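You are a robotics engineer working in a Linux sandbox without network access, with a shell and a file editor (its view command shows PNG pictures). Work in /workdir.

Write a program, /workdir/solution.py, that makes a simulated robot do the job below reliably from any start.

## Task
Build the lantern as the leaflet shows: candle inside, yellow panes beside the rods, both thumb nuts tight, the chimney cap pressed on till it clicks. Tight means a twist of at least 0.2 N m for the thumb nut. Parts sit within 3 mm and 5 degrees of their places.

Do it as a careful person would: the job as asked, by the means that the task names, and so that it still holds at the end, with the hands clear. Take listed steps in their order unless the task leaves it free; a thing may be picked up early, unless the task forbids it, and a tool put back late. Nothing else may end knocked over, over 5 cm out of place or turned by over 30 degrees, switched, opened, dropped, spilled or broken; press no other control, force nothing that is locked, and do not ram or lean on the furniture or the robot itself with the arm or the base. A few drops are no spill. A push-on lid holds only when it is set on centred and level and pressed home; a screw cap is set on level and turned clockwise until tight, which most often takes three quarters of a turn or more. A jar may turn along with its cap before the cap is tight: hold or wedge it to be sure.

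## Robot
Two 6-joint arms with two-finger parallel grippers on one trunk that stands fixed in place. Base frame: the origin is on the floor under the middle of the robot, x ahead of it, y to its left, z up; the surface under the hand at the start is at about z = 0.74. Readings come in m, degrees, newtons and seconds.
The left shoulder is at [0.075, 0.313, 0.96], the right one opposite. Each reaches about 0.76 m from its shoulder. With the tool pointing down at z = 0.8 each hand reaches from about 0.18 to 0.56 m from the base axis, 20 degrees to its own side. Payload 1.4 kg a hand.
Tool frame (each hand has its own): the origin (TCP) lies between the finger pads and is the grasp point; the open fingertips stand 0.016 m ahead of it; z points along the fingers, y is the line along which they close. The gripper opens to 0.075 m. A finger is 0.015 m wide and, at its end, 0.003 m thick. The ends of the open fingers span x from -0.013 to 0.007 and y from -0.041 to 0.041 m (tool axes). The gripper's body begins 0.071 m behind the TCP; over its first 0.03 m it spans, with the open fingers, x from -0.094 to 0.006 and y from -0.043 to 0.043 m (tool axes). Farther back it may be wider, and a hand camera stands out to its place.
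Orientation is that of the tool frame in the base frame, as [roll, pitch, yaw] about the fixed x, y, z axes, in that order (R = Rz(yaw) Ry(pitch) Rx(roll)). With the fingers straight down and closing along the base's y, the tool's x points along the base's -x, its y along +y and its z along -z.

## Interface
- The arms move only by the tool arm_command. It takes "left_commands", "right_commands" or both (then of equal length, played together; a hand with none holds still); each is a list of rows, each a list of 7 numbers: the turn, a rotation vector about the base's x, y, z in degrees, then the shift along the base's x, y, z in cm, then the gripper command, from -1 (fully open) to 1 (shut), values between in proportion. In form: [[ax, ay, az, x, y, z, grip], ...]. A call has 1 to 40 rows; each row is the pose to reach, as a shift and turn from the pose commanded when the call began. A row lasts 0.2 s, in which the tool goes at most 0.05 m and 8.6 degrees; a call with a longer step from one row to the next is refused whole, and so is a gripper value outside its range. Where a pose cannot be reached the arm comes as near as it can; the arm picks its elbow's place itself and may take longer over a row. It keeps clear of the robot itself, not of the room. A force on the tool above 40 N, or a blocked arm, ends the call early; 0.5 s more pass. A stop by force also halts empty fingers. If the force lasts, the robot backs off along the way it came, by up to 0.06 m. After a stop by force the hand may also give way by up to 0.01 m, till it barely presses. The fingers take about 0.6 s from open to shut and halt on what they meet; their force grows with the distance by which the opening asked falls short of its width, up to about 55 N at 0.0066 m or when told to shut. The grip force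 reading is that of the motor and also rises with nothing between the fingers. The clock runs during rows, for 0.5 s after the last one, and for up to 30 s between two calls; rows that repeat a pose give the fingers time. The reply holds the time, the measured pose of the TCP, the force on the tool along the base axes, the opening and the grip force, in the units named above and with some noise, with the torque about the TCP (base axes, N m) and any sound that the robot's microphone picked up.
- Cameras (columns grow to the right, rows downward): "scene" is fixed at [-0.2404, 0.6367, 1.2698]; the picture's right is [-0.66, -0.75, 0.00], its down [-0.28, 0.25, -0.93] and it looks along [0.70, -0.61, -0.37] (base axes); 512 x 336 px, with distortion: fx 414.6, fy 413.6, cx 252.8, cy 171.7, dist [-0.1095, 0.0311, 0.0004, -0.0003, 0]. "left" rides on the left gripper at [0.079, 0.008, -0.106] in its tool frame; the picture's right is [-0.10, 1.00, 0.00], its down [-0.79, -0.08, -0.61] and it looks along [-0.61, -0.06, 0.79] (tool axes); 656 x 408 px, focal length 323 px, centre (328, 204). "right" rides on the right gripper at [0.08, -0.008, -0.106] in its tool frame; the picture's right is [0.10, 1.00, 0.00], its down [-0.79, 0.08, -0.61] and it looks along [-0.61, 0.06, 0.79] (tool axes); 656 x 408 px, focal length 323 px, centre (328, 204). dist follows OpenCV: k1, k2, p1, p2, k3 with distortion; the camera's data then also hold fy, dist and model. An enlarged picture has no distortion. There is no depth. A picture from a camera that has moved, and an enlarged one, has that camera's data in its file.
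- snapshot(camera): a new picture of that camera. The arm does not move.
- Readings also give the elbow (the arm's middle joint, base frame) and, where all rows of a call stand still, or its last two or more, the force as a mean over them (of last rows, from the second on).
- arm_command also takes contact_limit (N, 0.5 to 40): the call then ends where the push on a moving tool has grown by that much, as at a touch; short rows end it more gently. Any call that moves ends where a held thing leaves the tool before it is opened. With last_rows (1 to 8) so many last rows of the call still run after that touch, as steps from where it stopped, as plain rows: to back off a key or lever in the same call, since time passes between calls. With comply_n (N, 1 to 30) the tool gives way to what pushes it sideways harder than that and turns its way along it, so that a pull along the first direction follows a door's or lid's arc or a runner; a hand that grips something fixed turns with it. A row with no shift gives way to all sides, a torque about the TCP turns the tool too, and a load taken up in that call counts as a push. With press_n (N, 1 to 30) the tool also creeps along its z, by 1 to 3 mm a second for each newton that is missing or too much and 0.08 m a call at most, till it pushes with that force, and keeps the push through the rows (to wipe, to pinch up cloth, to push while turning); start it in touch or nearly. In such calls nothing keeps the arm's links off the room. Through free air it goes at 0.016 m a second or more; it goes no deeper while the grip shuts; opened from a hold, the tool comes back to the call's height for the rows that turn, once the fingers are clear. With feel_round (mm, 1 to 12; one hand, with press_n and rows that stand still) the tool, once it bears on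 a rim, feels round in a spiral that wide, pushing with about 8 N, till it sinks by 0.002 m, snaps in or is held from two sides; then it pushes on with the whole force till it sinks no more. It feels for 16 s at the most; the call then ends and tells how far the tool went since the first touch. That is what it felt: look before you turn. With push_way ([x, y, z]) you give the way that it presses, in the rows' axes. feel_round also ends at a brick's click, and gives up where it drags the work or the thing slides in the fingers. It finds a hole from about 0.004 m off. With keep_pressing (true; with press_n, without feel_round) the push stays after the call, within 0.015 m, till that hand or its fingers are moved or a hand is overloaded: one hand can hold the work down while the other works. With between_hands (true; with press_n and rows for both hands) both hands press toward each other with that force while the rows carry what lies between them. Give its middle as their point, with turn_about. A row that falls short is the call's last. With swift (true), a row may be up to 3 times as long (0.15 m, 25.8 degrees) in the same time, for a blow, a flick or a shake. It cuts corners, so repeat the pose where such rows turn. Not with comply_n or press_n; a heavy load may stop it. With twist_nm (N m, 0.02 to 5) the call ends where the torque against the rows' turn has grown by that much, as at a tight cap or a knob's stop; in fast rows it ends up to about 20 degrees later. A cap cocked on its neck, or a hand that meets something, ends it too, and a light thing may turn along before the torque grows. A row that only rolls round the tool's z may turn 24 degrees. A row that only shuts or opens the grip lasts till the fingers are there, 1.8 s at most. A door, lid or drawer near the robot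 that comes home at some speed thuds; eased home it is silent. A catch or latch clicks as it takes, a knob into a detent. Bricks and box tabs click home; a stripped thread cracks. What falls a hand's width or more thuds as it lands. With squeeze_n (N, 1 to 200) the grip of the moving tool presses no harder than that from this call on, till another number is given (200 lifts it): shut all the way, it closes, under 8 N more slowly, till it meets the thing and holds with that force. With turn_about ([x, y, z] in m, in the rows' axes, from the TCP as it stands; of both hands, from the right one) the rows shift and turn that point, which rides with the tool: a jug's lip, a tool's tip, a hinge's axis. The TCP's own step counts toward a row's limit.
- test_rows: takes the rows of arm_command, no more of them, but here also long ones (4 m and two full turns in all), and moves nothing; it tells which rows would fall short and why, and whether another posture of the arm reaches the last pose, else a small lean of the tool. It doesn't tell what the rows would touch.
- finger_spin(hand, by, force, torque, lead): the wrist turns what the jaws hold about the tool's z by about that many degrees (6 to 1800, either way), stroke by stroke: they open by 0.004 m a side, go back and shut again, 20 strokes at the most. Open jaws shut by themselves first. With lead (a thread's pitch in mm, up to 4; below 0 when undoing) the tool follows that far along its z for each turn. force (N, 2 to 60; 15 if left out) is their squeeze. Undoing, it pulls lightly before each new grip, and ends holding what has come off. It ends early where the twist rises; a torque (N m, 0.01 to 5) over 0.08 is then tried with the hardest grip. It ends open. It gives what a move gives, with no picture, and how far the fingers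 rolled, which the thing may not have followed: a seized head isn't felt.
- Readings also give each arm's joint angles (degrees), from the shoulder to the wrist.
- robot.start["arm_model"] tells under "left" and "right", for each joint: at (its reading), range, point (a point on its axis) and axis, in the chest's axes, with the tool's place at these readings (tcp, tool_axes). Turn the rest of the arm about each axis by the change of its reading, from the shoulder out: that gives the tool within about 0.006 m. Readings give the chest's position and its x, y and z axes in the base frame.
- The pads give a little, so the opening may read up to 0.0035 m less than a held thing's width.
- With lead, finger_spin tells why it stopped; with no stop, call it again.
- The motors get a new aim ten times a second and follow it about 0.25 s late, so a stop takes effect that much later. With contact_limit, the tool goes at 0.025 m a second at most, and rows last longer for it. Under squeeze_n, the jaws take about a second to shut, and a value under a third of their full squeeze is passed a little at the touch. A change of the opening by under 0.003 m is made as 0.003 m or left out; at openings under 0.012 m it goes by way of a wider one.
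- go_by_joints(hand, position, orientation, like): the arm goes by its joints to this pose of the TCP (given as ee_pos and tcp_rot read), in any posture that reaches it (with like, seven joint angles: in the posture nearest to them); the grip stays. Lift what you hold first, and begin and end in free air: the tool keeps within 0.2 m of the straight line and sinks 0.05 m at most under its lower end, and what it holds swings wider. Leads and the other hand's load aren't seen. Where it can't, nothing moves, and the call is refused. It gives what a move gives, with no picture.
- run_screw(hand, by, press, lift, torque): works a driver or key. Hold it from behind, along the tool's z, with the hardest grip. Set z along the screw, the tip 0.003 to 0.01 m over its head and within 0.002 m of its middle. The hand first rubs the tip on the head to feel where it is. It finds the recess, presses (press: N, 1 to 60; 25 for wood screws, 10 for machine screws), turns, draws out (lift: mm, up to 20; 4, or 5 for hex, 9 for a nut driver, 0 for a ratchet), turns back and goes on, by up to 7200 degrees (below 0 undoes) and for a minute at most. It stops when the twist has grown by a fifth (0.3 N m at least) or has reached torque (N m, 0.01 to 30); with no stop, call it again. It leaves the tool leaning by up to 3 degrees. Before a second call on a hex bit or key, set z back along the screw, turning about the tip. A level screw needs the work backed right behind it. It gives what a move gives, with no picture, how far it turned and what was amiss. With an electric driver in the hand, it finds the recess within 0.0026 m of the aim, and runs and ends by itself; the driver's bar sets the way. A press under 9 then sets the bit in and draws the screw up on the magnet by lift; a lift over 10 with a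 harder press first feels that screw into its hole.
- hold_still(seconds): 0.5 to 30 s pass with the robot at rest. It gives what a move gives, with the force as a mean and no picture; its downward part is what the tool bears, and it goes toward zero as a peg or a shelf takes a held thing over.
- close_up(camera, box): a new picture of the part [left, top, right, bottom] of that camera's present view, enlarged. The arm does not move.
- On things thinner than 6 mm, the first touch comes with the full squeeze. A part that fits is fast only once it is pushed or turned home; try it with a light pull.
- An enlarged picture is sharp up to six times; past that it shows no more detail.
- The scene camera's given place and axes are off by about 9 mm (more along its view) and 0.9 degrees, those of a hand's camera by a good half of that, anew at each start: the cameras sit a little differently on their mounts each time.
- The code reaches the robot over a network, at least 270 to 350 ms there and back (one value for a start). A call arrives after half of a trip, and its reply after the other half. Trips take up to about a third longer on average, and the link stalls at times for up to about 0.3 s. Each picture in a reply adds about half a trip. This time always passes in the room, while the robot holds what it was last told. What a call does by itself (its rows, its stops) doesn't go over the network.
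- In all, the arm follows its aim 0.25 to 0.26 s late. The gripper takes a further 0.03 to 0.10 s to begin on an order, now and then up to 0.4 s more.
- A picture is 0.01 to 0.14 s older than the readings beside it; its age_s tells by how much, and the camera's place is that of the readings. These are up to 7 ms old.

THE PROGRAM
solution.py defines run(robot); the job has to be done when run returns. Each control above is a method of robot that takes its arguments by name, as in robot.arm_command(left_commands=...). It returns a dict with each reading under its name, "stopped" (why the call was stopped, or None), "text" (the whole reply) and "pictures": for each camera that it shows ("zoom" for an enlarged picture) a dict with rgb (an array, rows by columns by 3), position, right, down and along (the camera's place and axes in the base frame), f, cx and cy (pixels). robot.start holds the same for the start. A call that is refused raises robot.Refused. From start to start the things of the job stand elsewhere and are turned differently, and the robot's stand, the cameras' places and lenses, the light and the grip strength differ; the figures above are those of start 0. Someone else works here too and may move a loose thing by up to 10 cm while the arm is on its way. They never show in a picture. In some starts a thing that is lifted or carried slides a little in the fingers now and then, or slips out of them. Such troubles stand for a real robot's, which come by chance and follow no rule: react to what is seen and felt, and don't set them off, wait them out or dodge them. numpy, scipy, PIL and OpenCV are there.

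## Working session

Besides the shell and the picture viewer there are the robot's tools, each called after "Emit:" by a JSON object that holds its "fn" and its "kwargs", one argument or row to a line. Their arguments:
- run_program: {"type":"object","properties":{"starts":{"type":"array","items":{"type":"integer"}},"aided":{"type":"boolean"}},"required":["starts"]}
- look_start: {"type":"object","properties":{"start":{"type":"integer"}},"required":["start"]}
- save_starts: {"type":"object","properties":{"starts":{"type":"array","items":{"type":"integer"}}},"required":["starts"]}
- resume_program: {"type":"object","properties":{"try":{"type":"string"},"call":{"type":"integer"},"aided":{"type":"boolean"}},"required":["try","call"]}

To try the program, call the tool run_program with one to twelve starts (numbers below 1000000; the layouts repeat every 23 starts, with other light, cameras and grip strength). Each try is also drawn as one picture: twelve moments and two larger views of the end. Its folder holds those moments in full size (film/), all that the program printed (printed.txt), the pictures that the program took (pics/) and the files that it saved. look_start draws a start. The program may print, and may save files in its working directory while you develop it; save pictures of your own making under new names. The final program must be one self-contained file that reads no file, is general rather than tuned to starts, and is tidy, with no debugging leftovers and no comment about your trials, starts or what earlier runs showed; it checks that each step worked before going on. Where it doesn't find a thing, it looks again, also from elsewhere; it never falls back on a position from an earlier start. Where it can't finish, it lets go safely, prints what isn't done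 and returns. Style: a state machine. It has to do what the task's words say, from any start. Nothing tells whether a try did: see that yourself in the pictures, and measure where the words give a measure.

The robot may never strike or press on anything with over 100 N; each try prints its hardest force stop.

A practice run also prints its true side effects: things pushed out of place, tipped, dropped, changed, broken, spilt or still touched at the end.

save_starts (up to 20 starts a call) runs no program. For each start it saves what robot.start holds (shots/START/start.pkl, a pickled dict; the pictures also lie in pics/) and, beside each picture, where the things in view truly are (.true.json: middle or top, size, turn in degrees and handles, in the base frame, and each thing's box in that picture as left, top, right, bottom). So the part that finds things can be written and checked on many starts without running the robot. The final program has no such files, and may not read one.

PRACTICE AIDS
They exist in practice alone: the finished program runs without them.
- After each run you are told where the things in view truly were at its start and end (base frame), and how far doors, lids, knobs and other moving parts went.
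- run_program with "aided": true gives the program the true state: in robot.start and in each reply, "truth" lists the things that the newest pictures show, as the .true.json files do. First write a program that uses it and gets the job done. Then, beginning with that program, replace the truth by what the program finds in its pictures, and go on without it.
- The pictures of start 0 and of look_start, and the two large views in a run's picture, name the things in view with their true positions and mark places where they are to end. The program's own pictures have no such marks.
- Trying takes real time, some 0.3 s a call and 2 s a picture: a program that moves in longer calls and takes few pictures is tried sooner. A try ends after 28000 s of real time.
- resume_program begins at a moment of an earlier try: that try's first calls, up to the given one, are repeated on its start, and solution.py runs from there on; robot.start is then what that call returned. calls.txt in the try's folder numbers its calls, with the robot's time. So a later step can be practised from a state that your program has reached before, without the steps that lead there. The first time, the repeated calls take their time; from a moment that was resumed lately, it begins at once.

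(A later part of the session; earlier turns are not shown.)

View /workdir/runs/066_start352/film.png

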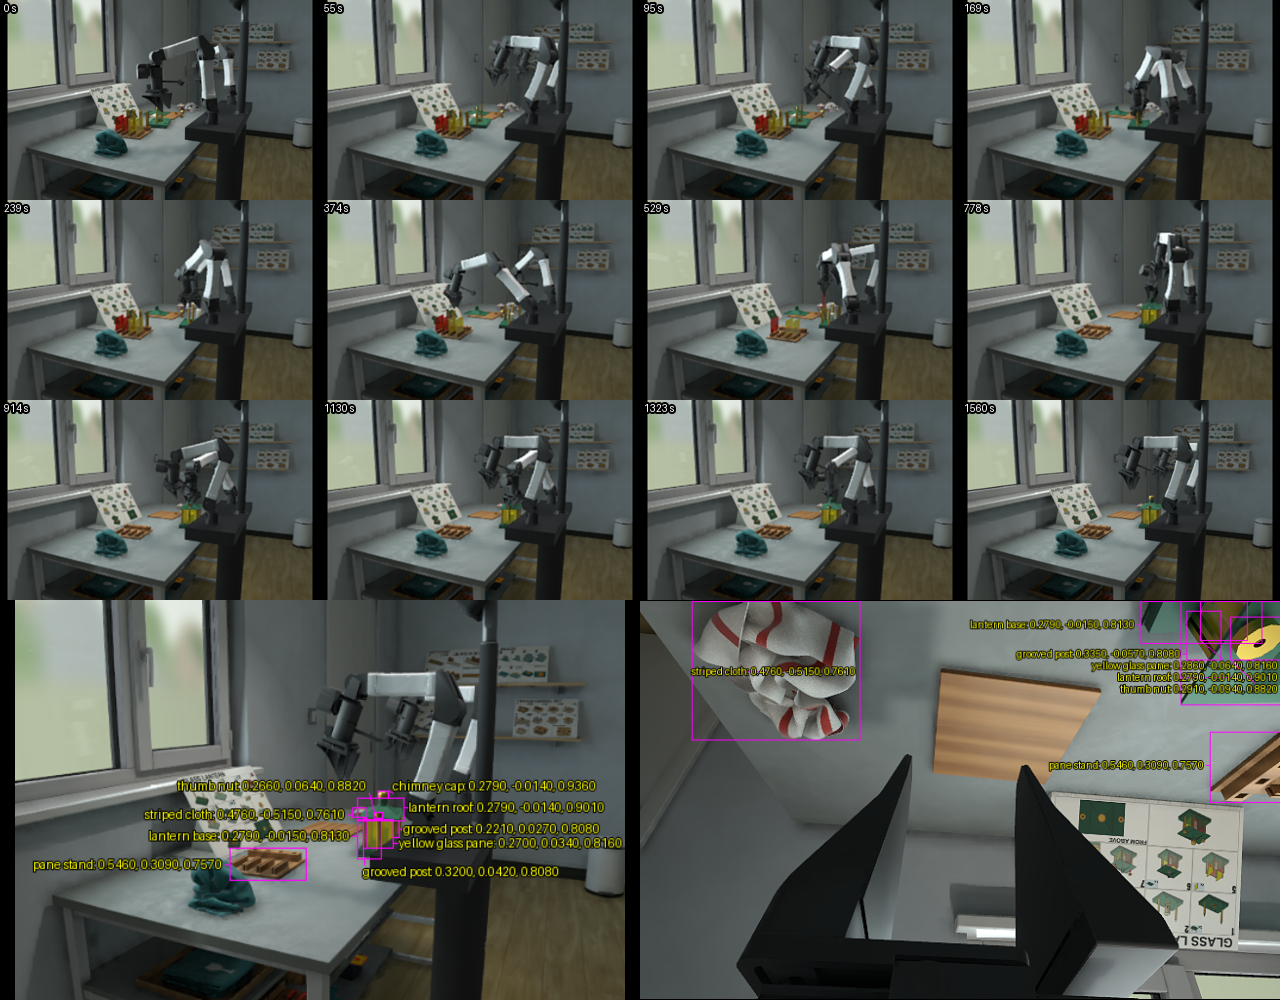

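Emit:
{"fn": "run_program", "kwargs": {
  "starts": [359,360,361,362,363,364,365,366,367,368,369]
}}

```text
start 359: the program ran to its end; ended at 1757 s after 745 calls; force stops 0; side effects: none; picture: runs/070_start359/film.png
truly, at the start (base frame, m): lantern base middle [0.499, -0.075, 0.813], turned -99.0 degrees; grooved post middle [0.601, 0.148, 0.812], turned -83.0 degrees; grooved post middle [0.555, 0.143, 0.812], turned -83.0 degrees; grooved post middle [0.51, 0.137, 0.812], turned -83.0 degrees; grooved post middle [0.464, 0.132, 0.812], turned -83.0 degrees; red glass pane middle [0.587, 0.253, 0.802], turned -83.0 degrees; red glass pane middle [0.541, 0.248, 0.802], turned -83.0 degrees; yellow glass pane middle [0.499, 0.243, 0.802], turned -83.0 degrees; yellow glass pane middle [0.453, 0.237, 0.802], turned -83.0 degrees; pillar candle middle [0.38, -0.184, 0.77], turned 10.0 degrees; lantern roof middle [0.595, -0.31, 0.781], turned -90.0 degrees; thumb nut middle [0.432, -0.276, 0.747], turned -155.0 degrees; thumb nut middle [0.485, -0.337, 0.757], turned 90.0 degrees; chimney cap middle [0.392, -0.426, 0.752], turned -77.0 degrees; teal t-shirt middle [0.503, 0.489, 0.772], its own corners (two of the hem, then the upper outer ends) [[0.424, 0.485, 0.741], [0.496, 0.493, 0.741], [0.552, 0.391, 0.741], [0.448, 0.566, 0.741]], the middle of its top edge [0.587, 0.467, 0.745], 20% lying open; pane stand middle [0.525, 0.205, 0.757], turned -83.0 degrees
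truly, at the end (base frame, m): lantern base middle [0.272, -0.018, 0.813], turned -82.0 degrees; grooved post middle [0.216, 0.025, 0.808], turned -82.0 degrees; grooved post middle [0.229, -0.074, 0.808], turned -172.0 degrees; grooved post middle [0.315, 0.038, 0.808], turned -82.0 degrees; grooved post middle [0.328, -0.061, 0.808], turned -82.0 degrees; red glass pane middle [0.222, -0.025, 0.816], turned 98.0 degrees; red glass pane middle [0.322, -0.011, 0.816], turned -82.0 degrees; yellow glass pane middle [0.265, 0.032, 0.816], turned 8.0 degrees; yellow glass pane middle [0.279, -0.067, 0.816], turned 8.0 degrees; pillar candle middle [0.271, -0.018, 0.794], turned -12.0 degrees; lantern roof middle [0.272, -0.017, 0.901], turned -82.0 degrees; thumb nut middle [0.262, 0.062, 0.882], turned 162.0 degrees; thumb nut middle [0.283, -0.097, 0.882], turned 81.0 degrees; chimney cap middle [0.272, -0.017, 0.936], turned -83.0 degrees; pane stand middle [0.525, 0.205, 0.757], turned -83.0 degrees; teal t-shirt middle [0.503, 0.489, 0.772], its own corners (two of the hem, then the upper outer ends) [[0.424, 0.485, 0.741], [0.496, 0.493, 0.741], [0.552, 0.391, 0.741], [0.448, 0.566, 0.741]], the middle of its top edge [0.587, 0.467, 0.745], 20% lying open
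insert: left hand out of reach, approached as far as the arm can
insert: left hand out of reach, approached as far as the arm can
insert: left hand out of reach, approached as far as the arm can
insert: left hand out of reach, approached as far as the arm can
insert: left hand out of reach, approached as far as the arm can
insert: left hand out of reach, approached as far as the arm can
insert: the base is not where it was

start 360: the program ran to its end; ended at 714 s after 325 calls; force stops 0; side effects: none; picture: runs/070_start360/film.png
truly, at the start (base frame, m): lantern base middle [0.464, -0.023, 0.813], turned -104.0 degrees; grooved post middle [0.611, 0.168, 0.812], turned -90.0 degrees; grooved post middle [0.565, 0.168, 0.812], turned -90.0 degrees; grooved post middle [0.519, 0.168, 0.812], turned -90.0 degrees; grooved post middle [0.473, 0.167, 0.812], turned -90.0 degrees; red glass pane middle [0.608, 0.274, 0.802], turned -90.0 degrees; red glass pane middle [0.562, 0.274, 0.802], turned -90.0 degrees; yellow glass pane middle [0.519, 0.274, 0.802], turned -90.0 degrees; yellow glass pane middle [0.473, 0.273, 0.802], turned -90.0 degrees; pillar candle middle [0.511, -0.202, 0.78], turned 81.0 degrees; lantern roof middle [0.681, -0.366, 0.78], turned 81.0 degrees; thumb nut middle [0.388, -0.315, 0.747], turned -56.0 degrees; thumb nut middle [0.485, -0.337, 0.757], turned 90.0 degrees; chimney cap middle [0.397, -0.438, 0.752], turned -64.0 degrees; teal t-shirt middle [0.503, 0.489, 0.772], its own corners (two of the hem, then the upper outer ends) [[0.424, 0.485, 0.741], [0.496, 0.493, 0.741], [0.552, 0.391, 0.741], [0.448, 0.566, 0.741]], the middle of its top edge [0.587, 0.467, 0.745], 20% lying open; square parts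 board middle [0.56, -0.31, 0.745], turned -90.0 degrees
truly, at the end (base frame, m): lantern base middle [0.291, -0.016, 0.813], turned -105.0 degrees; grooved post middle [0.255, 0.045, 0.808], turned -105.0 degrees; grooved post middle [0.23, -0.052, 0.808], turned 165.0 degrees; grooved post middle [0.352, 0.019, 0.808], turned -105.0 degrees; grooved post middle [0.326, -0.078, 0.808], turned -105.0 degrees; red glass pane middle [0.243, -0.004, 0.816], turned -105.0 degrees; red glass pane middle [0.339, -0.03, 0.816], turned 75.0 degrees; yellow glass pane middle [0.304, 0.032, 0.816], turned 165.0 degrees; yellow glass pane middle [0.278, -0.065, 0.816], turned -15.0 degrees; pillar candle middle [0.291, -0.016, 0.794], turned 141.0 degrees; lantern roof middle [0.745, -0.351, 0.776], turned 85.0 degrees; thumb nut middle [0.388, -0.315, 0.747], turned -56.0 degrees; thumb nut middle [0.485, -0.337, 0.757], turned 90.0 degrees; chimney cap middle [0.397, -0.438, 0.752], turned -64.0 degrees; teal t-shirt middle [0.503, 0.489, 0.772], its own corners (two of the hem, then the upper outer ends) [[0.424, 0.485, 0.741], [0.496, 0.493, 0.741], [0.552, 0.391, 0.741], [0.448, 0.566, 0.741]], the middle of its top edge [0.587, 0.467, 0.745], 20% lying open; pane stand middle [0.544, 0.231, 0.757], turned -89.0 degrees
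fetch: the roof is not where it was
regrip: no way to take the roof
regrip: no way to take the roof
regrip: no way to take the roof
regrip: no way to take the roof
regrip: no way to take the roof
regrip: no way to take the roof
regrip: no way to take the roof
regrip: no way to take the roof
regrip: no way to take the roof
regrip: no way to take the roof
regrip: no way to take the roof
Not done: fit roof, fit nut, fit nut, fit cap

start 361: the program ran to its end; ended at 1450 s after 625 calls; force stops 0; side effects: none; picture: runs/070_start361/film.png
truly, at the start (base frame, m): lantern base middle [0.502, 0.045, 0.813], turned -79.0 degrees; grooved post middle [0.605, 0.256, 0.812], turned -90.0 degrees; grooved post middle [0.559, 0.255, 0.812], turned -90.0 degrees; grooved post middle [0.513, 0.255, 0.812], turned -90.0 degrees; grooved post middle [0.467, 0.255, 0.812], turned -90.0 degrees; red glass pane middle [0.603, 0.362, 0.802], turned -90.0 degrees; red glass pane middle [0.557, 0.361, 0.802], turned -90.0 degrees; yellow glass pane middle [0.514, 0.361, 0.802], turned -90.0 degrees; yellow glass pane middle [0.468, 0.361, 0.802], turned -90.0 degrees; pillar candle middle [0.419, -0.115, 0.77], turned 134.0 degrees; lantern roof middle [0.653, -0.293, 0.781], turned 165.0 degrees; thumb nut middle [0.37, -0.173, 0.747], turned 93.0 degrees; thumb nut middle [0.507, -0.259, 0.757], turned 87.0 degrees; chimney cap middle [0.473, -0.352, 0.757], turned 154.0 degrees; striped cloth middle [0.477, -0.515, 0.761], its own corners [[0.583, -0.501, 0.753], [0.55, -0.593, 0.741], [0.472, -0.566, 0.788], [0.414, -0.419, 0.741]], 25% lying open; teal t-shirt middle [0.503, 0.589, 0.772], its own corners (two of the hem, then the upper outer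 ends) [[0.424, 0.585, 0.741], [0.496, 0.593, 0.741], [0.552, 0.491, 0.741], [0.448, 0.666, 0.741]], the middle of its top edge [0.587, 0.566, 0.745], 20% lying open
truly, at the end (base frame, m): lantern base middle [0.28, -0.017, 0.813], turned -81.0 degrees; grooved post middle [0.223, 0.025, 0.808], turned -171.0 degrees; grooved post middle [0.321, 0.041, 0.808], turned -171.0 degrees; grooved post middle [0.239, -0.074, 0.808], turned -171.0 degrees; grooved post middle [0.338, -0.058, 0.808], turned -171.0 degrees; red glass pane middle [0.231, -0.025, 0.816], turned 99.0 degrees; red glass pane middle [0.329, -0.008, 0.816], turned 99.0 degrees; yellow glass pane middle [0.272, 0.033, 0.816], turned -170.0 degrees; yellow glass pane middle [0.288, -0.066, 0.816], turned -171.0 degrees; pillar candle middle [0.28, -0.017, 0.794], turned 168.0 degrees; lantern roof middle [0.28, -0.016, 0.901], turned -80.0 degrees; thumb nut middle [0.267, 0.062, 0.882], turned -170.0 degrees; thumb nut middle [0.293, -0.096, 0.882], turned 96.0 degrees; chimney cap middle [0.28, -0.016, 0.936], turned -47.0 degrees; pane stand middle [0.536, 0.32, 0.757], turned -89.0 degrees; striped cloth middle [0.477, -0.515, 0.761], its own corners [[0.583, -0.501, 0.753], [0.55, -0.593, 0.741], [0.472, -0.566, 0.788], [0.414, -0.419, 0.741]], 25% lying open
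fetch: the candle is not where it was

start 362: the program ran to its end; ended at 1544 s after 654 calls; force stops 0; side effects: none; picture: runs/070_start362/film.png
truly, at the start (base frame, m): lantern base middle [0.465, 0.146, 0.813], turned -78.0 degrees; grooved post middle [0.6, 0.362, 0.812], turned -82.0 degrees; grooved post middle [0.555, 0.356, 0.812], turned -82.0 degrees; grooved post middle [0.509, 0.349, 0.812], turned -82.0 degrees; grooved post middle [0.464, 0.343, 0.812], turned -82.0 degrees; red glass pane middle [0.584, 0.467, 0.802], turned -82.0 degrees; red glass pane middle [0.539, 0.461, 0.802], turned -82.0 degrees; yellow glass pane middle [0.496, 0.455, 0.802], turned -82.0 degrees; yellow glass pane middle [0.451, 0.448, 0.802], turned -82.0 degrees; pillar candle middle [0.421, -0.011, 0.77], turned -145.0 degrees; lantern roof middle [0.655, -0.128, 0.781], turned -174.0 degrees; thumb nut middle [0.498, -0.069, 0.757], turned 115.0 degrees; thumb nut middle [0.485, -0.137, 0.757], turned 90.0 degrees; chimney cap middle [0.419, -0.204, 0.752], turned 144.0 degrees; striped cloth middle [0.477, -0.415, 0.761], its own corners [[0.583, -0.401, 0.753], [0.55, -0.493, 0.741], [0.472, -0.466, 0.788], [0.414, -0.319, 0.741]], 25% lying open; teal t-shirt middle [0.503, 0.689, 0.772], its own corners (two of the hem, then the upper outer ends) [[0.424, 0.685, 0.741], [0.496, 0.693, 0.741], [0.552, 0.591, 0.741], [0.448, 0.766, 0.741]], the middle of its top edge [0.587, 0.667, 0.745], 20% lying open
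truly, at the end (base frame, m): lantern base middle [0.288, -0.015, 0.813], turned -80.0 degrees; grooved post middle [0.23, 0.026, 0.808], turned -170.0 degrees; grooved post middle [0.329, 0.043, 0.808], turned -170.0 degrees; grooved post middle [0.247, -0.072, 0.808], turned -170.0 degrees; grooved post middle [0.346, -0.056, 0.808], turned -170.0 degrees; red glass pane middle [0.239, -0.023, 0.816], turned 100.0 degrees; red glass pane middle [0.337, -0.006, 0.816], turned 100.0 degrees; yellow glass pane middle [0.279, 0.034, 0.816], turned -170.0 degrees; yellow glass pane middle [0.296, -0.064, 0.816], turned -170.0 degrees; pillar candle middle [0.288, -0.016, 0.794], turned -165.0 degrees; lantern roof middle [0.288, -0.014, 0.901], turned -80.0 degrees; thumb nut middle [0.302, -0.094, 0.882], turned -166.0 degrees; thumb nut middle [0.274, 0.064, 0.882], turned 59.0 degrees; chimney cap middle [0.288, -0.014, 0.936], turned 171.0 degrees; striped cloth middle [0.477, -0.415, 0.761], its own corners [[0.583, -0.401, 0.753], [0.55, -0.493, 0.741], [0.472, -0.466, 0.788], [0.414, -0.319, 0.741]], 25% lying open; pane stand middle [0.525, 0.421, 0.757], turned -81.0 degrees

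start 363: the program ran to its end; ended at 1455 s after 651 calls; force stops 0; side effects: none; picture: runs/070_start363/film.png
truly, at the start (base frame, m): lantern base middle [0.481, -0.059, 0.813], turned -98.0 degrees; grooved post middle [0.628, 0.183, 0.812], turned -80.0 degrees; grooved post middle [0.582, 0.175, 0.812], turned -80.0 degrees; grooved post middle [0.537, 0.168, 0.812], turned -80.0 degrees; grooved post middle [0.492, 0.16, 0.812], turned -80.0 degrees; red glass pane middle [0.608, 0.287, 0.802], turned -80.0 degrees; red glass pane middle [0.563, 0.28, 0.802], turned -80.0 degrees; yellow glass pane middle [0.521, 0.272, 0.802], turned -80.0 degrees; yellow glass pane middle [0.475, 0.265, 0.802], turned -80.0 degrees; pillar candle middle [0.483, -0.225, 0.78], turned -160.0 degrees; lantern roof middle [0.616, -0.359, 0.781], turned 170.0 degrees; thumb nut middle [0.409, -0.28, 0.747], turned 22.0 degrees; thumb nut middle [0.479, -0.354, 0.757], turned 89.0 degrees; chimney cap middle [0.408, -0.41, 0.752], turned -93.0 degrees; teal t-shirt middle [0.503, 0.489, 0.772], its own corners (two of the hem, then the upper outer ends) [[0.424, 0.485, 0.741], [0.496, 0.493, 0.741], [0.552, 0.391, 0.741], [0.448, 0.566, 0.741]], the middle of its top edge [0.587, 0.466, 0.745], 20% lying open; square parts board middle [0.555, -0.329, 0.745], turned -91.0 degrees
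truly, at the end (base frame, m): lantern base middle [0.281, -0.02, 0.813], turned -98.0 degrees; grooved post middle [0.239, 0.037, 0.808], turned 172.0 degrees; grooved post middle [0.338, 0.022, 0.808], turned -98.0 degrees; grooved post middle [0.225, -0.062, 0.808], turned 172.0 degrees; grooved post middle [0.324, -0.077, 0.808], turned 172.0 degrees; red glass pane middle [0.232, -0.013, 0.816], turned -98.0 degrees; red glass pane middle [0.331, -0.027, 0.816], turned -98.0 degrees; yellow glass pane middle [0.289, 0.029, 0.816], turned -8.0 degrees; yellow glass pane middle [0.274, -0.07, 0.816], turned -8.0 degrees; pillar candle middle [0.28, -0.02, 0.794], turned -137.0 degrees; lantern roof middle [0.28, -0.019, 0.901], turned -98.0 degrees; thumb nut middle [0.292, 0.059, 0.882], turned -44.0 degrees; thumb nut middle [0.27, -0.099, 0.882], turned 136.0 degrees; chimney cap middle [0.28, -0.019, 0.936], turned -28.0 degrees; pane stand middle [0.547, 0.234, 0.757], turned -80.0 degrees; teal t-shirt middle [0.503, 0.489, 0.772], its own corners (two of the hem, then the upper outer ends) [[0.424, 0.485, 0.741], [0.496, 0.493, 0.741], [0.552, 0.391, 0.741], [0.448, 0.566, 0.741]], the middle of its top edge [0.587, 0.466, 0.745], 20% lying open

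start 364: the program ran to its end; ended at 1459 s after 640 calls; force stops 0; side effects: none; picture: runs/070_start364/film.png
truly, at the start (base frame, m): lantern base middle [0.486, -0.028, 0.813], turned -85.0 degrees; grooved post middle [0.626, 0.181, 0.812], turned -80.0 degrees; grooved post middle [0.581, 0.173, 0.812], turned -80.0 degrees; grooved post middle [0.536, 0.165, 0.812], turned -80.0 degrees; grooved post middle [0.49, 0.156, 0.812], turned -80.0 degrees; red glass pane middle [0.606, 0.285, 0.802], turned -80.0 degrees; red glass pane middle [0.561, 0.277, 0.802], turned -80.0 degrees; yellow glass pane middle [0.518, 0.269, 0.802], turned -80.0 degrees; yellow glass pane middle [0.473, 0.261, 0.802], turned -80.0 degrees; pillar candle middle [0.372, -0.185, 0.77], turned -25.0 degrees; lantern roof middle [0.652, -0.412, 0.781], turned -118.0 degrees; thumb nut middle [0.371, -0.264, 0.747], turned 89.0 degrees; thumb nut middle [0.482, -0.36, 0.757], turned 89.0 degrees; chimney cap middle [0.452, -0.447, 0.758], turned 55.0 degrees; teal t-shirt middle [0.503, 0.489, 0.772], its own corners (two of the hem, then the upper outer ends) [[0.424, 0.485, 0.741], [0.496, 0.493, 0.741], [0.552, 0.391, 0.741], [0.448, 0.566, 0.741]], the middle of its top edge [0.587, 0.466, 0.745], 20% lying open; square parts board middle [0.558, -0.333, 0.745], turned -91.0 degrees
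truly, at the end (base frame, m): lantern base middle [0.29, -0.012, 0.813], turned -87.0 degrees; grooved post middle [0.237, 0.035, 0.808], turned -177.0 degrees; grooved post middle [0.337, 0.04, 0.808], turned -177.0 degrees; grooved post middle [0.242, -0.065, 0.808], turned -177.0 degrees; grooved post middle [0.342, -0.06, 0.808], turned -177.0 degrees; red glass pane middle [0.24, -0.015, 0.816], turned -87.0 degrees; red glass pane middle [0.339, -0.01, 0.816], turned -87.0 degrees; yellow glass pane middle [0.287, 0.038, 0.816], turned 3.0 degrees; yellow glass pane middle [0.293, -0.062, 0.816], turned 3.0 degrees; pillar candle middle [0.289, -0.013, 0.794], turned -7.0 degrees; lantern roof middle [0.291, -0.011, 0.901], turned -87.0 degrees; thumb nut middle [0.285, 0.068, 0.882], turned -163.0 degrees; thumb nut middle [0.294, -0.092, 0.882], turned 144.0 degrees; chimney cap middle [0.291, -0.011, 0.936], turned -140.0 degrees; teal t-shirt middle [0.503, 0.489, 0.772], its own corners (two of the hem, then the upper outer ends) [[0.424, 0.485, 0.741], [0.496, 0.493, 0.741], [0.552, 0.391, 0.741], [0.448, 0.566, 0.741]], the middle of its top edge [0.587, 0.466, 0.745], 20% lying open; pane stand middle [0.551, 0.233, 0.757], turned -80.0 degrees
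fetch: the nut is not where it was

start 365: the program ran to its end; ended at 1437 s after 632 calls; force stops 0; side effects: none; picture: runs/070_start365/film.png
truly, at the start (base frame, m): lantern base middle [0.481, 0.04, 0.813], turned -97.0 degrees; grooved post middle [0.625, 0.273, 0.812], turned -79.0 degrees; grooved post middle [0.58, 0.265, 0.812], turned -79.0 degrees; grooved post middle [0.535, 0.256, 0.812], turned -79.0 degrees; grooved post middle [0.49, 0.248, 0.812], turned -79.0 degrees; red glass pane middle [0.604, 0.377, 0.802], turned -79.0 degrees; red glass pane middle [0.559, 0.369, 0.802], turned -79.0 degrees; yellow glass pane middle [0.517, 0.361, 0.802], turned -79.0 degrees; yellow glass pane middle [0.472, 0.352, 0.802], turned -79.0 degrees; pillar candle middle [0.513, -0.113, 0.78], turned -146.0 degrees; lantern roof middle [0.619, -0.242, 0.781], turned 178.0 degrees; thumb nut middle [0.418, -0.168, 0.747], turned 121.0 degrees; thumb nut middle [0.485, -0.237, 0.757], turned 90.0 degrees; chimney cap middle [0.488, -0.373, 0.752], turned -162.0 degrees; striped cloth middle [0.477, -0.515, 0.761], its own corners [[0.583, -0.501, 0.753], [0.55, -0.593, 0.741], [0.472, -0.566, 0.788], [0.414, -0.419, 0.741]], 25% lying open; teal t-shirt middle [0.503, 0.589, 0.772], its own corners (two of the hem, then the upper outer ends) [[0.424, 0.585, 0.741], [0.496, 0.593, 0.741], [0.552, 0.491, 0.741], [0.448, 0.666, 0.741]], the middle of its top edge [0.587, 0.566, 0.745], 20% lying open
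truly, at the end (base frame, m): lantern base middle [0.268, -0.014, 0.813], turned -96.0 degrees; grooved post middle [0.224, 0.041, 0.808], turned 174.0 degrees; grooved post middle [0.323, 0.031, 0.808], turned -96.0 degrees; grooved post middle [0.214, -0.059, 0.808], turned 174.0 degrees; grooved post middle [0.313, -0.069, 0.808], turned 174.0 degrees; red glass pane middle [0.219, -0.009, 0.816], turned 85.0 degrees; red glass pane middle [0.318, -0.019, 0.816], turned 84.0 degrees; yellow glass pane middle [0.273, 0.036, 0.816], turned 174.0 degrees; yellow glass pane middle [0.263, -0.064, 0.816], turned 174.0 degrees; pillar candle middle [0.268, -0.013, 0.794], turned -78.0 degrees; lantern roof middle [0.268, -0.013, 0.901], turned -96.0 degrees; thumb nut middle [0.276, 0.066, 0.882], turned -164.0 degrees; thumb nut middle [0.261, -0.094, 0.882], turned -171.0 degrees; chimney cap middle [0.268, -0.013, 0.936], turned -98.0 degrees; pane stand middle [0.548, 0.322, 0.757], turned -79.0 degrees; striped cloth middle [0.477, -0.515, 0.761], its own corners [[0.583, -0.501, 0.753], [0.55, -0.593, 0.741], [0.472, -0.566, 0.788], [0.414, -0.419, 0.741]], 25% lying open
fetch: the nut is not where it was

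start 366: the program ran to its end; ended at 1630 s after 755 calls; force stops 0; side effects: none; picture: runs/070_start366/film.png
truly, at the start (base frame, m): lantern base middle [0.507, -0.042, 0.813], turned -92.0 degrees; grooved post middle [0.593, 0.136, 0.812], turned -95.0 degrees; grooved post middle [0.547, 0.141, 0.812], turned -95.0 degrees; grooved post middle [0.501, 0.145, 0.812], turned -95.0 degrees; grooved post middle [0.456, 0.149, 0.812], turned -95.0 degrees; red glass pane middle [0.601, 0.242, 0.802], turned -95.0 degrees; red glass pane middle [0.555, 0.246, 0.802], turned -95.0 degrees; yellow glass pane middle [0.513, 0.25, 0.802], turned -95.0 degrees; yellow glass pane middle [0.467, 0.254, 0.802], turned -95.0 degrees; pillar candle middle [0.454, -0.162, 0.769], turned -14.0 degrees; lantern roof middle [0.64, -0.3, 0.781], turned 5.0 degrees; thumb nut middle [0.442, -0.278, 0.752], turned 0.0 degrees; thumb nut middle [0.485, -0.337, 0.757], turned 90.0 degrees; chimney cap middle [0.484, -0.436, 0.757], turned 40.0 degrees; teal t-shirt middle [0.503, 0.489, 0.772], its own corners (two of the hem, then the upper outer ends) [[0.424, 0.485, 0.741], [0.496, 0.493, 0.741], [0.552, 0.391, 0.741], [0.448, 0.566, 0.741]], the middle of its top edge [0.587, 0.466, 0.745], 20% lying open; square parts board middle [0.56, -0.31, 0.745], turned -90.0 degrees
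truly, at the end (base frame, m): lantern base middle [0.278, -0.021, 0.813], turned -94.0 degrees; grooved post middle [0.231, 0.032, 0.808], turned 177.0 degrees; grooved post middle [0.331, 0.026, 0.808], turned 176.0 degrees; grooved post middle [0.225, -0.068, 0.808], turned 176.0 degrees; grooved post middle [0.325, -0.074, 0.808], turned 177.0 degrees; red glass pane middle [0.228, -0.019, 0.816], turned 86.0 degrees; red glass pane middle [0.327, -0.024, 0.816], turned -94.0 degrees; yellow glass pane middle [0.281, 0.029, 0.816], turned -3.0 degrees; yellow glass pane middle [0.275, -0.071, 0.816], turned -4.0 degrees; pillar candle middle [0.277, -0.021, 0.794], turned 5.0 degrees; lantern roof middle [0.278, -0.02, 0.901], turned 87.0 degrees; thumb nut middle [0.273, -0.101, 0.882], turned 44.0 degrees; thumb nut middle [0.283, 0.058, 0.882], turned -111.0 degrees; chimney cap middle [0.278, -0.02, 0.936], turned 175.0 degrees; pane stand middle [0.53, 0.206, 0.757], turned -95.0 degrees; teal t-shirt middle [0.503, 0.489, 0.772], its own corners (two of the hem, then the upper outer ends) [[0.424, 0.485, 0.741], [0.496, 0.493, 0.741], [0.552, 0.391, 0.741], [0.448, 0.566, 0.741]], the middle of its top edge [0.587, 0.466, 0.745], 20% lying open
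insert: stopped in row 5 (right hand): the held thing left the tool; the commanded pose is now the measured one
fetch: the nut slipped out of the fingers

start 367: the program ran to its end; ended at 1427 s after 622 calls; force stops 0; side effects: none; picture: runs/070_start367/film.png
truly, at the start (base frame, m): lantern base middle [0.494, 0.069, 0.813], turned -84.0 degrees; grooved post middle [0.622, 0.244, 0.812], turned -89.0 degrees; grooved post middle [0.576, 0.243, 0.812], turned -89.0 degrees; grooved post middle [0.53, 0.243, 0.812], turned -89.0 degrees; grooved post middle [0.484, 0.242, 0.812], turned -89.0 degrees; red glass pane middle [0.619, 0.35, 0.802], turned -89.0 degrees; red glass pane middle [0.573, 0.349, 0.802], turned -89.0 degrees; yellow glass pane middle [0.53, 0.349, 0.802], turned -89.0 degrees; yellow glass pane middle [0.484, 0.348, 0.802], turned -89.0 degrees; pillar candle middle [0.419, -0.093, 0.77], turned -133.0 degrees; lantern roof middle [0.64, -0.268, 0.781], turned -178.0 degrees; thumb nut middle [0.416, -0.21, 0.747], turned 98.0 degrees; thumb nut middle [0.485, -0.237, 0.757], turned 90.0 degrees; chimney cap middle [0.432, -0.37, 0.752], turned 103.0 degrees; square parts board middle [0.56, -0.21, 0.745], turned -90.0 degrees; teal t-shirt middle [0.503, 0.589, 0.772], its own corners (two of the hem, then the upper outer ends) [[0.424, 0.585, 0.741], [0.496, 0.593, 0.741], [0.552, 0.491, 0.741], [0.448, 0.666, 0.741]], the middle of its top edge [0.587, 0.567, 0.745], 20% lying open
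truly, at the end (base frame, m): lantern base middle [0.278, -0.017, 0.813], turned -84.0 degrees; grooved post middle [0.223, 0.027, 0.808], turned -174.0 degrees; grooved post middle [0.322, 0.038, 0.808], turned -173.0 degrees; grooved post middle [0.234, -0.073, 0.808], turned -174.0 degrees; grooved post middle [0.333, -0.061, 0.808], turned -174.0 degrees; red glass pane middle [0.228, -0.023, 0.816], turned 96.0 degrees; red glass pane middle [0.327, -0.012, 0.816], turned 96.0 degrees; yellow glass pane middle [0.273, 0.032, 0.816], turned -173.0 degrees; yellow glass pane middle [0.283, -0.067, 0.816], turned -173.0 degrees; pillar candle middle [0.278, -0.017, 0.794], turned -126.0 degrees; lantern roof middle [0.277, -0.016, 0.901], turned -83.0 degrees; thumb nut middle [0.269, 0.062, 0.882], turned 24.0 degrees; thumb nut middle [0.287, -0.097, 0.882], turned 88.0 degrees; chimney cap middle [0.277, -0.016, 0.936], turned 169.0 degrees; pane stand middle [0.554, 0.308, 0.757], turned -89.0 degrees; striped cloth middle [0.477, -0.515, 0.761], its own corners [[0.583, -0.501, 0.753], [0.55, -0.593, 0.741], [0.472, -0.566, 0.788], [0.414, -0.419, 0.741]], 25% lying open

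start 368: the program ran to its end; ended at 1414 s after 622 calls; force stops 0; side effects: none; picture: runs/070_start368/film.png
truly, at the start (base frame, m): lantern base middle [0.486, 0.076, 0.813], turned -106.0 degrees; grooved post middle [0.591, 0.258, 0.812], turned -90.0 degrees; grooved post middle [0.545, 0.258, 0.812], turned -90.0 degrees; grooved post middle [0.499, 0.258, 0.812], turned -90.0 degrees; grooved post middle [0.453, 0.258, 0.812], turned -90.0 degrees; red glass pane middle [0.589, 0.364, 0.802], turned -90.0 degrees; red glass pane middle [0.543, 0.364, 0.802], turned -90.0 degrees; yellow glass pane middle [0.5, 0.364, 0.802], turned -90.0 degrees; yellow glass pane middle [0.454, 0.364, 0.802], turned -90.0 degrees; pillar candle middle [0.371, -0.104, 0.77], turned -67.0 degrees; lantern roof middle [0.603, -0.239, 0.781], turned -95.0 degrees; thumb nut middle [0.39, -0.193, 0.747], turned 150.0 degrees; thumb nut middle [0.491, -0.257, 0.757], turned 85.0 degrees; chimney cap middle [0.479, -0.353, 0.757], turned 7.0 degrees; teal t-shirt middle [0.503, 0.589, 0.772], its own corners (two of the hem, then the upper outer ends) [[0.424, 0.585, 0.741], [0.496, 0.593, 0.741], [0.552, 0.491, 0.741], [0.448, 0.666, 0.741]], the middle of its top edge [0.587, 0.567, 0.745], 20% lying open; square parts board middle [0.568, -0.236, 0.745], turned -95.0 degrees
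truly, at the end (base frame, m): lantern base middle [0.28, -0.015, 0.813], turned -100.0 degrees; grooved post middle [0.24, 0.043, 0.808], turned -100.0 degrees; grooved post middle [0.222, -0.056, 0.808], turned 170.0 degrees; grooved post middle [0.338, 0.025, 0.808], turned -100.0 degrees; grooved post middle [0.321, -0.073, 0.808], turned 170.0 degrees; red glass pane middle [0.231, -0.007, 0.816], turned 80.0 degrees; red glass pane middle [0.329, -0.024, 0.816], turned 80.0 degrees; yellow glass pane middle [0.289, 0.034, 0.816], turned 170.0 degrees; yellow glass pane middle [0.271, -0.065, 0.816], turned 170.0 degrees; pillar candle middle [0.28, -0.015, 0.794], turned -78.0 degrees; lantern roof middle [0.28, -0.014, 0.901], turned -100.0 degrees; thumb nut middle [0.295, 0.064, 0.882], turned 80.0 degrees; thumb nut middle [0.266, -0.094, 0.882], turned 102.0 degrees; chimney cap middle [0.28, -0.014, 0.936], turned 126.0 degrees; pane stand middle [0.524, 0.324, 0.757], turned -89.0 degrees; striped cloth middle [0.477, -0.515, 0.761], its own corners [[0.583, -0.501, 0.753], [0.55, -0.593, 0.741], [0.472, -0.566, 0.788], [0.414, -0.419, 0.741]], 25% lying open

start 369: the program ran to its end; ended at 1580 s after 677 calls; force stops 0; side effects: none; picture: runs/070_start369/film.png
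truly, at the start (base frame, m): lantern base middle [0.475, 0.079, 0.813], turned -76.0 degrees; grooved post middle [0.577, 0.245, 0.812], turned -98.0 degrees; grooved post middle [0.532, 0.251, 0.812], turned -98.0 degrees; grooved post middle [0.486, 0.258, 0.812], turned -98.0 degrees; grooved post middle [0.441, 0.264, 0.812], turned -98.0 degrees; red glass pane middle [0.591, 0.35, 0.802], turned -98.0 degrees; red glass pane middle [0.545, 0.356, 0.802], turned -98.0 degrees; yellow glass pane middle [0.503, 0.363, 0.802], turned -98.0 degrees; yellow glass pane middle [0.457, 0.369, 0.802], turned -98.0 degrees; pillar candle middle [0.4, -0.108, 0.77], turned -123.0 degrees; lantern roof middle [0.632, -0.312, 0.781], turned -157.0 degrees; thumb nut middle [0.503, -0.176, 0.757], turned 30.0 degrees; thumb nut middle [0.491, -0.256, 0.757], turned 92.0 degrees; chimney cap middle [0.446, -0.32, 0.758], turned 8.0 degrees; teal t-shirt middle [0.503, 0.589, 0.772], its own corners (two of the hem, then the upper outer ends) [[0.424, 0.585, 0.741], [0.496, 0.593, 0.741], [0.552, 0.491, 0.741], [0.448, 0.666, 0.741]], the middle of its top edge [0.587, 0.566, 0.745], 20% lying open; square parts board middle [0.565, -0.227, 0.745], turned -88.0 degrees
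truly, at the end (base frame, m): lantern base middle [0.275, -0.018, 0.813], turned -84.0 degrees; grooved post middle [0.219, 0.026, 0.808], turned -174.0 degrees; grooved post middle [0.319, 0.037, 0.808], turned -174.0 degrees; grooved post middle [0.23, -0.073, 0.808], turned -174.0 degrees; grooved post middle [0.33, -0.062, 0.808], turned -174.0 degrees; red glass pane middle [0.225, -0.024, 0.816], turned 96.0 degrees; red glass pane middle [0.324, -0.013, 0.816], turned 96.0 degrees; yellow glass pane middle [0.269, 0.032, 0.816], turned -173.0 degrees; yellow glass pane middle [0.28, -0.068, 0.816], turned -174.0 degrees; pillar candle middle [0.274, -0.018, 0.794], turned -117.0 degrees; lantern roof middle [0.274, -0.017, 0.901], turned -83.0 degrees; thumb nut middle [0.266, 0.062, 0.882], turned -174.0 degrees; thumb nut middle [0.283, -0.098, 0.882], turned -41.0 degrees; chimney cap middle [0.274, -0.017, 0.936], turned 61.0 degrees; pane stand middle [0.521, 0.318, 0.757], turned -98.0 degrees; striped cloth middle [0.477, -0.515, 0.761], its own corners [[0.583, -0.501, 0.753], [0.55, -0.593, 0.741], [0.472, -0.566, 0.788], [0.414, -0.419, 0.741]], 25% lying open
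fetch: stopped in row 9 (left hand): the held thing left the tool; the commanded pose is now the measured one
insert: stopped in row 8 (right hand): the held thing left the tool; the commanded pose is now the measured one
```

View /workdir/runs/070_start360/film.png

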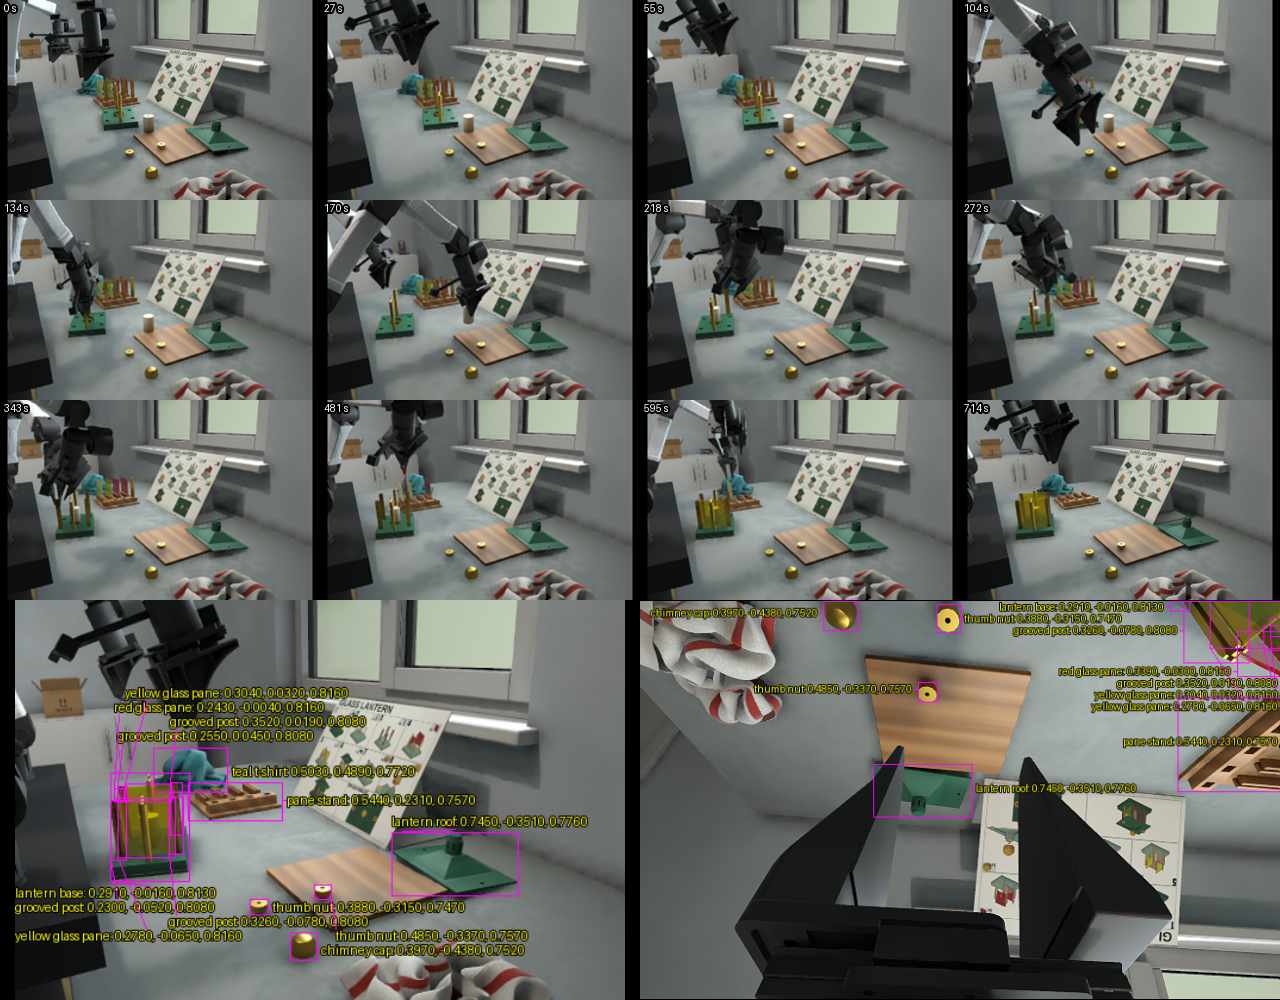

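```bash
cd /workdir
cat src/35_parts.py
```

```text
# ---------------------------------------------------------------- the parts
# Each part's frame has its origin in the middle of its underside, with z up.
# The shapes are drawn in millimetres.

TABLE = 0.74
SIDES = (-1, 1)
QUARTERS = list(itertools.product(SIDES, SIDES))
RACK_ROW = (-69, -23, 23, 69)


def make_base():
    shape = Shape().stack([(94, 67, 0), (94, 67, 5)]).stack([(92, 65, 5), (92, 65, 24)])
    for i, j in QUARTERS:
        shape.loop(rectangle(7.4, 7.4, 24, (50 * i, 50 * j)))
    for i in SIDES:
        shape.lathe([(6.5, 24), (6.5, 130)], (80.1 * i, 0))
        shape.lathe([(3, 130), (3, 146)], (80.1 * i, 0), rims=(-1,))
    return shape.lathe([(23, 24), (23, 34)]).circle(19.5, 34).scaled(MM)


def make_post():
    def bar(half, taper, centre):
        tip = half - taper
        shape.stack([(tip, tip, 0), (half, half, 5), (half, half, 119), (tip, tip, 124)], centre)
    shape = Shape()
    bar(3, 0.95, (0, 0))
    for i, j in QUARTERS:
        bar(2.57, 1.08, (4.43 * i, 4.43 * j))
    return shape.scaled(MM)


def make_pane():
    shape = Shape()
    half = (45, 0), (46.5, 2), (46.5, 103), (45, 105)
    rim = [*half, *((-x, z) for x, z in half[::-1])]
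    for side in SIDES:
        shape.loop([vec(x, 1.5 * side, z) for x, z in rim])
    return shape.solid([a for a, _ in shape.lines]).scaled(MM)


def make_roof():
    shape = Shape().stack([(94, 67, 0), (94, 67, 4)]).stack([(48, 56.1, 4), (17, 17, 28.1)])
    shape.lathe([(15, 28.1), (15, 53.8)])
    shape.lathe([(11.5, 53.8), (11.5, 59.5), (10.3, 62.6)], rims=(0, 2))
    return shape.circle(4, 4, (80, 0)).circle(4, 4, (-80, 0)).scaled(MM)


def make_rack():
    shape = Shape().stack([(95, 95, 0), (95, 95, 10)])
    shape.stack([(88, 15.8, 10), (88, 15.8, 34)], (0, -66))
    for x in RACK_ROW:
        shape.loop(rectangle(8, 8, 34, (x, -66)))
        shape.stack([(7.5, 45, 10), (7.5, 45, 30)], (x, 40))
    return shape.scaled(MM)


@lru_cache(maxsize=None)
def make_hand(half, camera=False):
    """The gripper in its tool frame, for half its opening; its edges are those its camera sees."""
    shape = Shape()
    for side in SIDES:
        tip, knuckle, root, outer, heel = (
            [vec(x, side * (y + half), z) for x, y, z in corners] for corners in (
                [(-7.7, -0.2, 14.8), (6, 0, 16), (6, 2.8, 16), (-7.7, 2.7, 14.8)],
                [(6.1, 0.3, -11.4), (6.2, 7.6, -11.4), (-28.5, 1, -11.4), (-28.5, 6, -11.4)],
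                [(8.2, 20, -63.1), (8.2, 4, -63.1), (-66, 2, -55), (-70, 22, -63)],
                [(6.2, 25.2, -53.2)],
                [(-44.7, 1.3, -30.6)]))
        shape.path(heel + tip[:3] + knuckle[1:2] + outer).path(root[:2])
        shape.solid(tip + knuckle).solid(knuckle + outer + root)
    shape.solid(np.vstack([rectangle(51, max(43, half + 25), z, (-44, 0)) for z in (-65, -101)]))
    shape.solid(np.vstack([rectangle(34, 34, z, (-44, 0)) for z in (-101, -250)]))
    if camera:
        lens = pose((80, 0, -106), turn(-Y * 37.5))
        shape.solid(apply(lens, np.vstack([rectangle(22, 30, z) for z in (3, -28)])))
        shape.solid(np.vstack([rectangle(50, 12, z, (40, 0)) for z in (-122, -140)]))
    return shape.scaled(MM)


def hand_shape(opening, camera=False):
    return make_hand(round(opening / MM * 2) / 4, camera)


BASE, POST, PANE, ROOF, RACK = make_base(), make_post(), make_pane(), make_roof(), make_rack()
CANDLE = Shape().lathe([(17.5, 0), (19, 1.6), (19, 58.5), (18.4, 59.8)]).scaled(MM)
NUT = Shape().lathe([(12.8, 5), (12.8, 15.1)]).lathe([(7, 0), (7, 5)])
NUT = NUT.circle(3.3, 0).circle(3.3, 15.1).scaled(MM)
CAP = Shape(smooth=True).lathe([(17, 0), (17, 13.8), (12.2, 20.6), (1, 24)], rims=(0, 1, 2))
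CAP = CAP.circle(11.8, 0).scaled(MM)
FASTENERS, THREAD, PITCH = (NUT, CAP), 6.3 * MM, 1 * MM
BOARD = Shape().stack([(110, 110, 0), (110, 110, 10)]).scaled(MM)
TRUNK = Shape().stack([(60, 120, 885), (60, 120, 1300)]).scaled(MM)
PLATFORM = Shape().stack([(150, 500, 740), (150, 500, 885)]).scaled(MM)

# How a thing looks and how it is held. spin: the turn that leaves it as it was, 0 if it is round;
# leans: the angles at which it may come to rest; weight and squeeze in newtons; hold: the point by
# which it is gripped; sides: the turn between the ways to grip it there; width: its thickness
# there; depth: how far along the fingers that point comes to lie (these in millimetres).
Kind = namedtuple("Kind", "name shape colours spin leans weight squeeze hold sides width depth")
KINDS = {row[0]: Kind(*row) for row in (
    ("base", BASE, ("green",), 180, (0,), 13, 200, (80.1, 0, 84), 15, 13, -3),
    ("rack", RACK, ("wood", "brass", "red"), 360, (0,), 5, 200, (-70, -66, 25), 180, 32, 7),
    ("board", BOARD, ("wood",), 90, (0,), 0, None, None, None, None, None),
    ("candle", CANDLE, ("white", "grey"), 0, (0, 70, 90), 0.6, 25, (0, 0, 40), 15, 38, 6),
    ("post", POST, ("brass",), 90, (0, 90), 1.4, 200, (0, 0, 110), 90, 14, 5),
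    ("red pane", PANE, ("red",), 180, (0,), 0.7, 25, (0, 0, 88), 180, 3, 5),
    ("yellow pane", PANE, ("brass",), 180, (0,), 0.7, 25, (0, 0, 88), 180, 3, 5),
    ("roof", ROOF, ("green",), 180, (0,), 1.7, 200, (0, 0, 41), 10, 30, 8),
    ("nut", NUT, ("brass",), 0, (0, 22, 52, 90, 180), 0.4, 30, (0, 0, 10), 15, 25, 10),
    ("cap", CAP, ("brass",), 0, (0, 20, 35, 90, 160, 180), 0.5, 30, (0, 0, 8), 15, 34, 11))}
```

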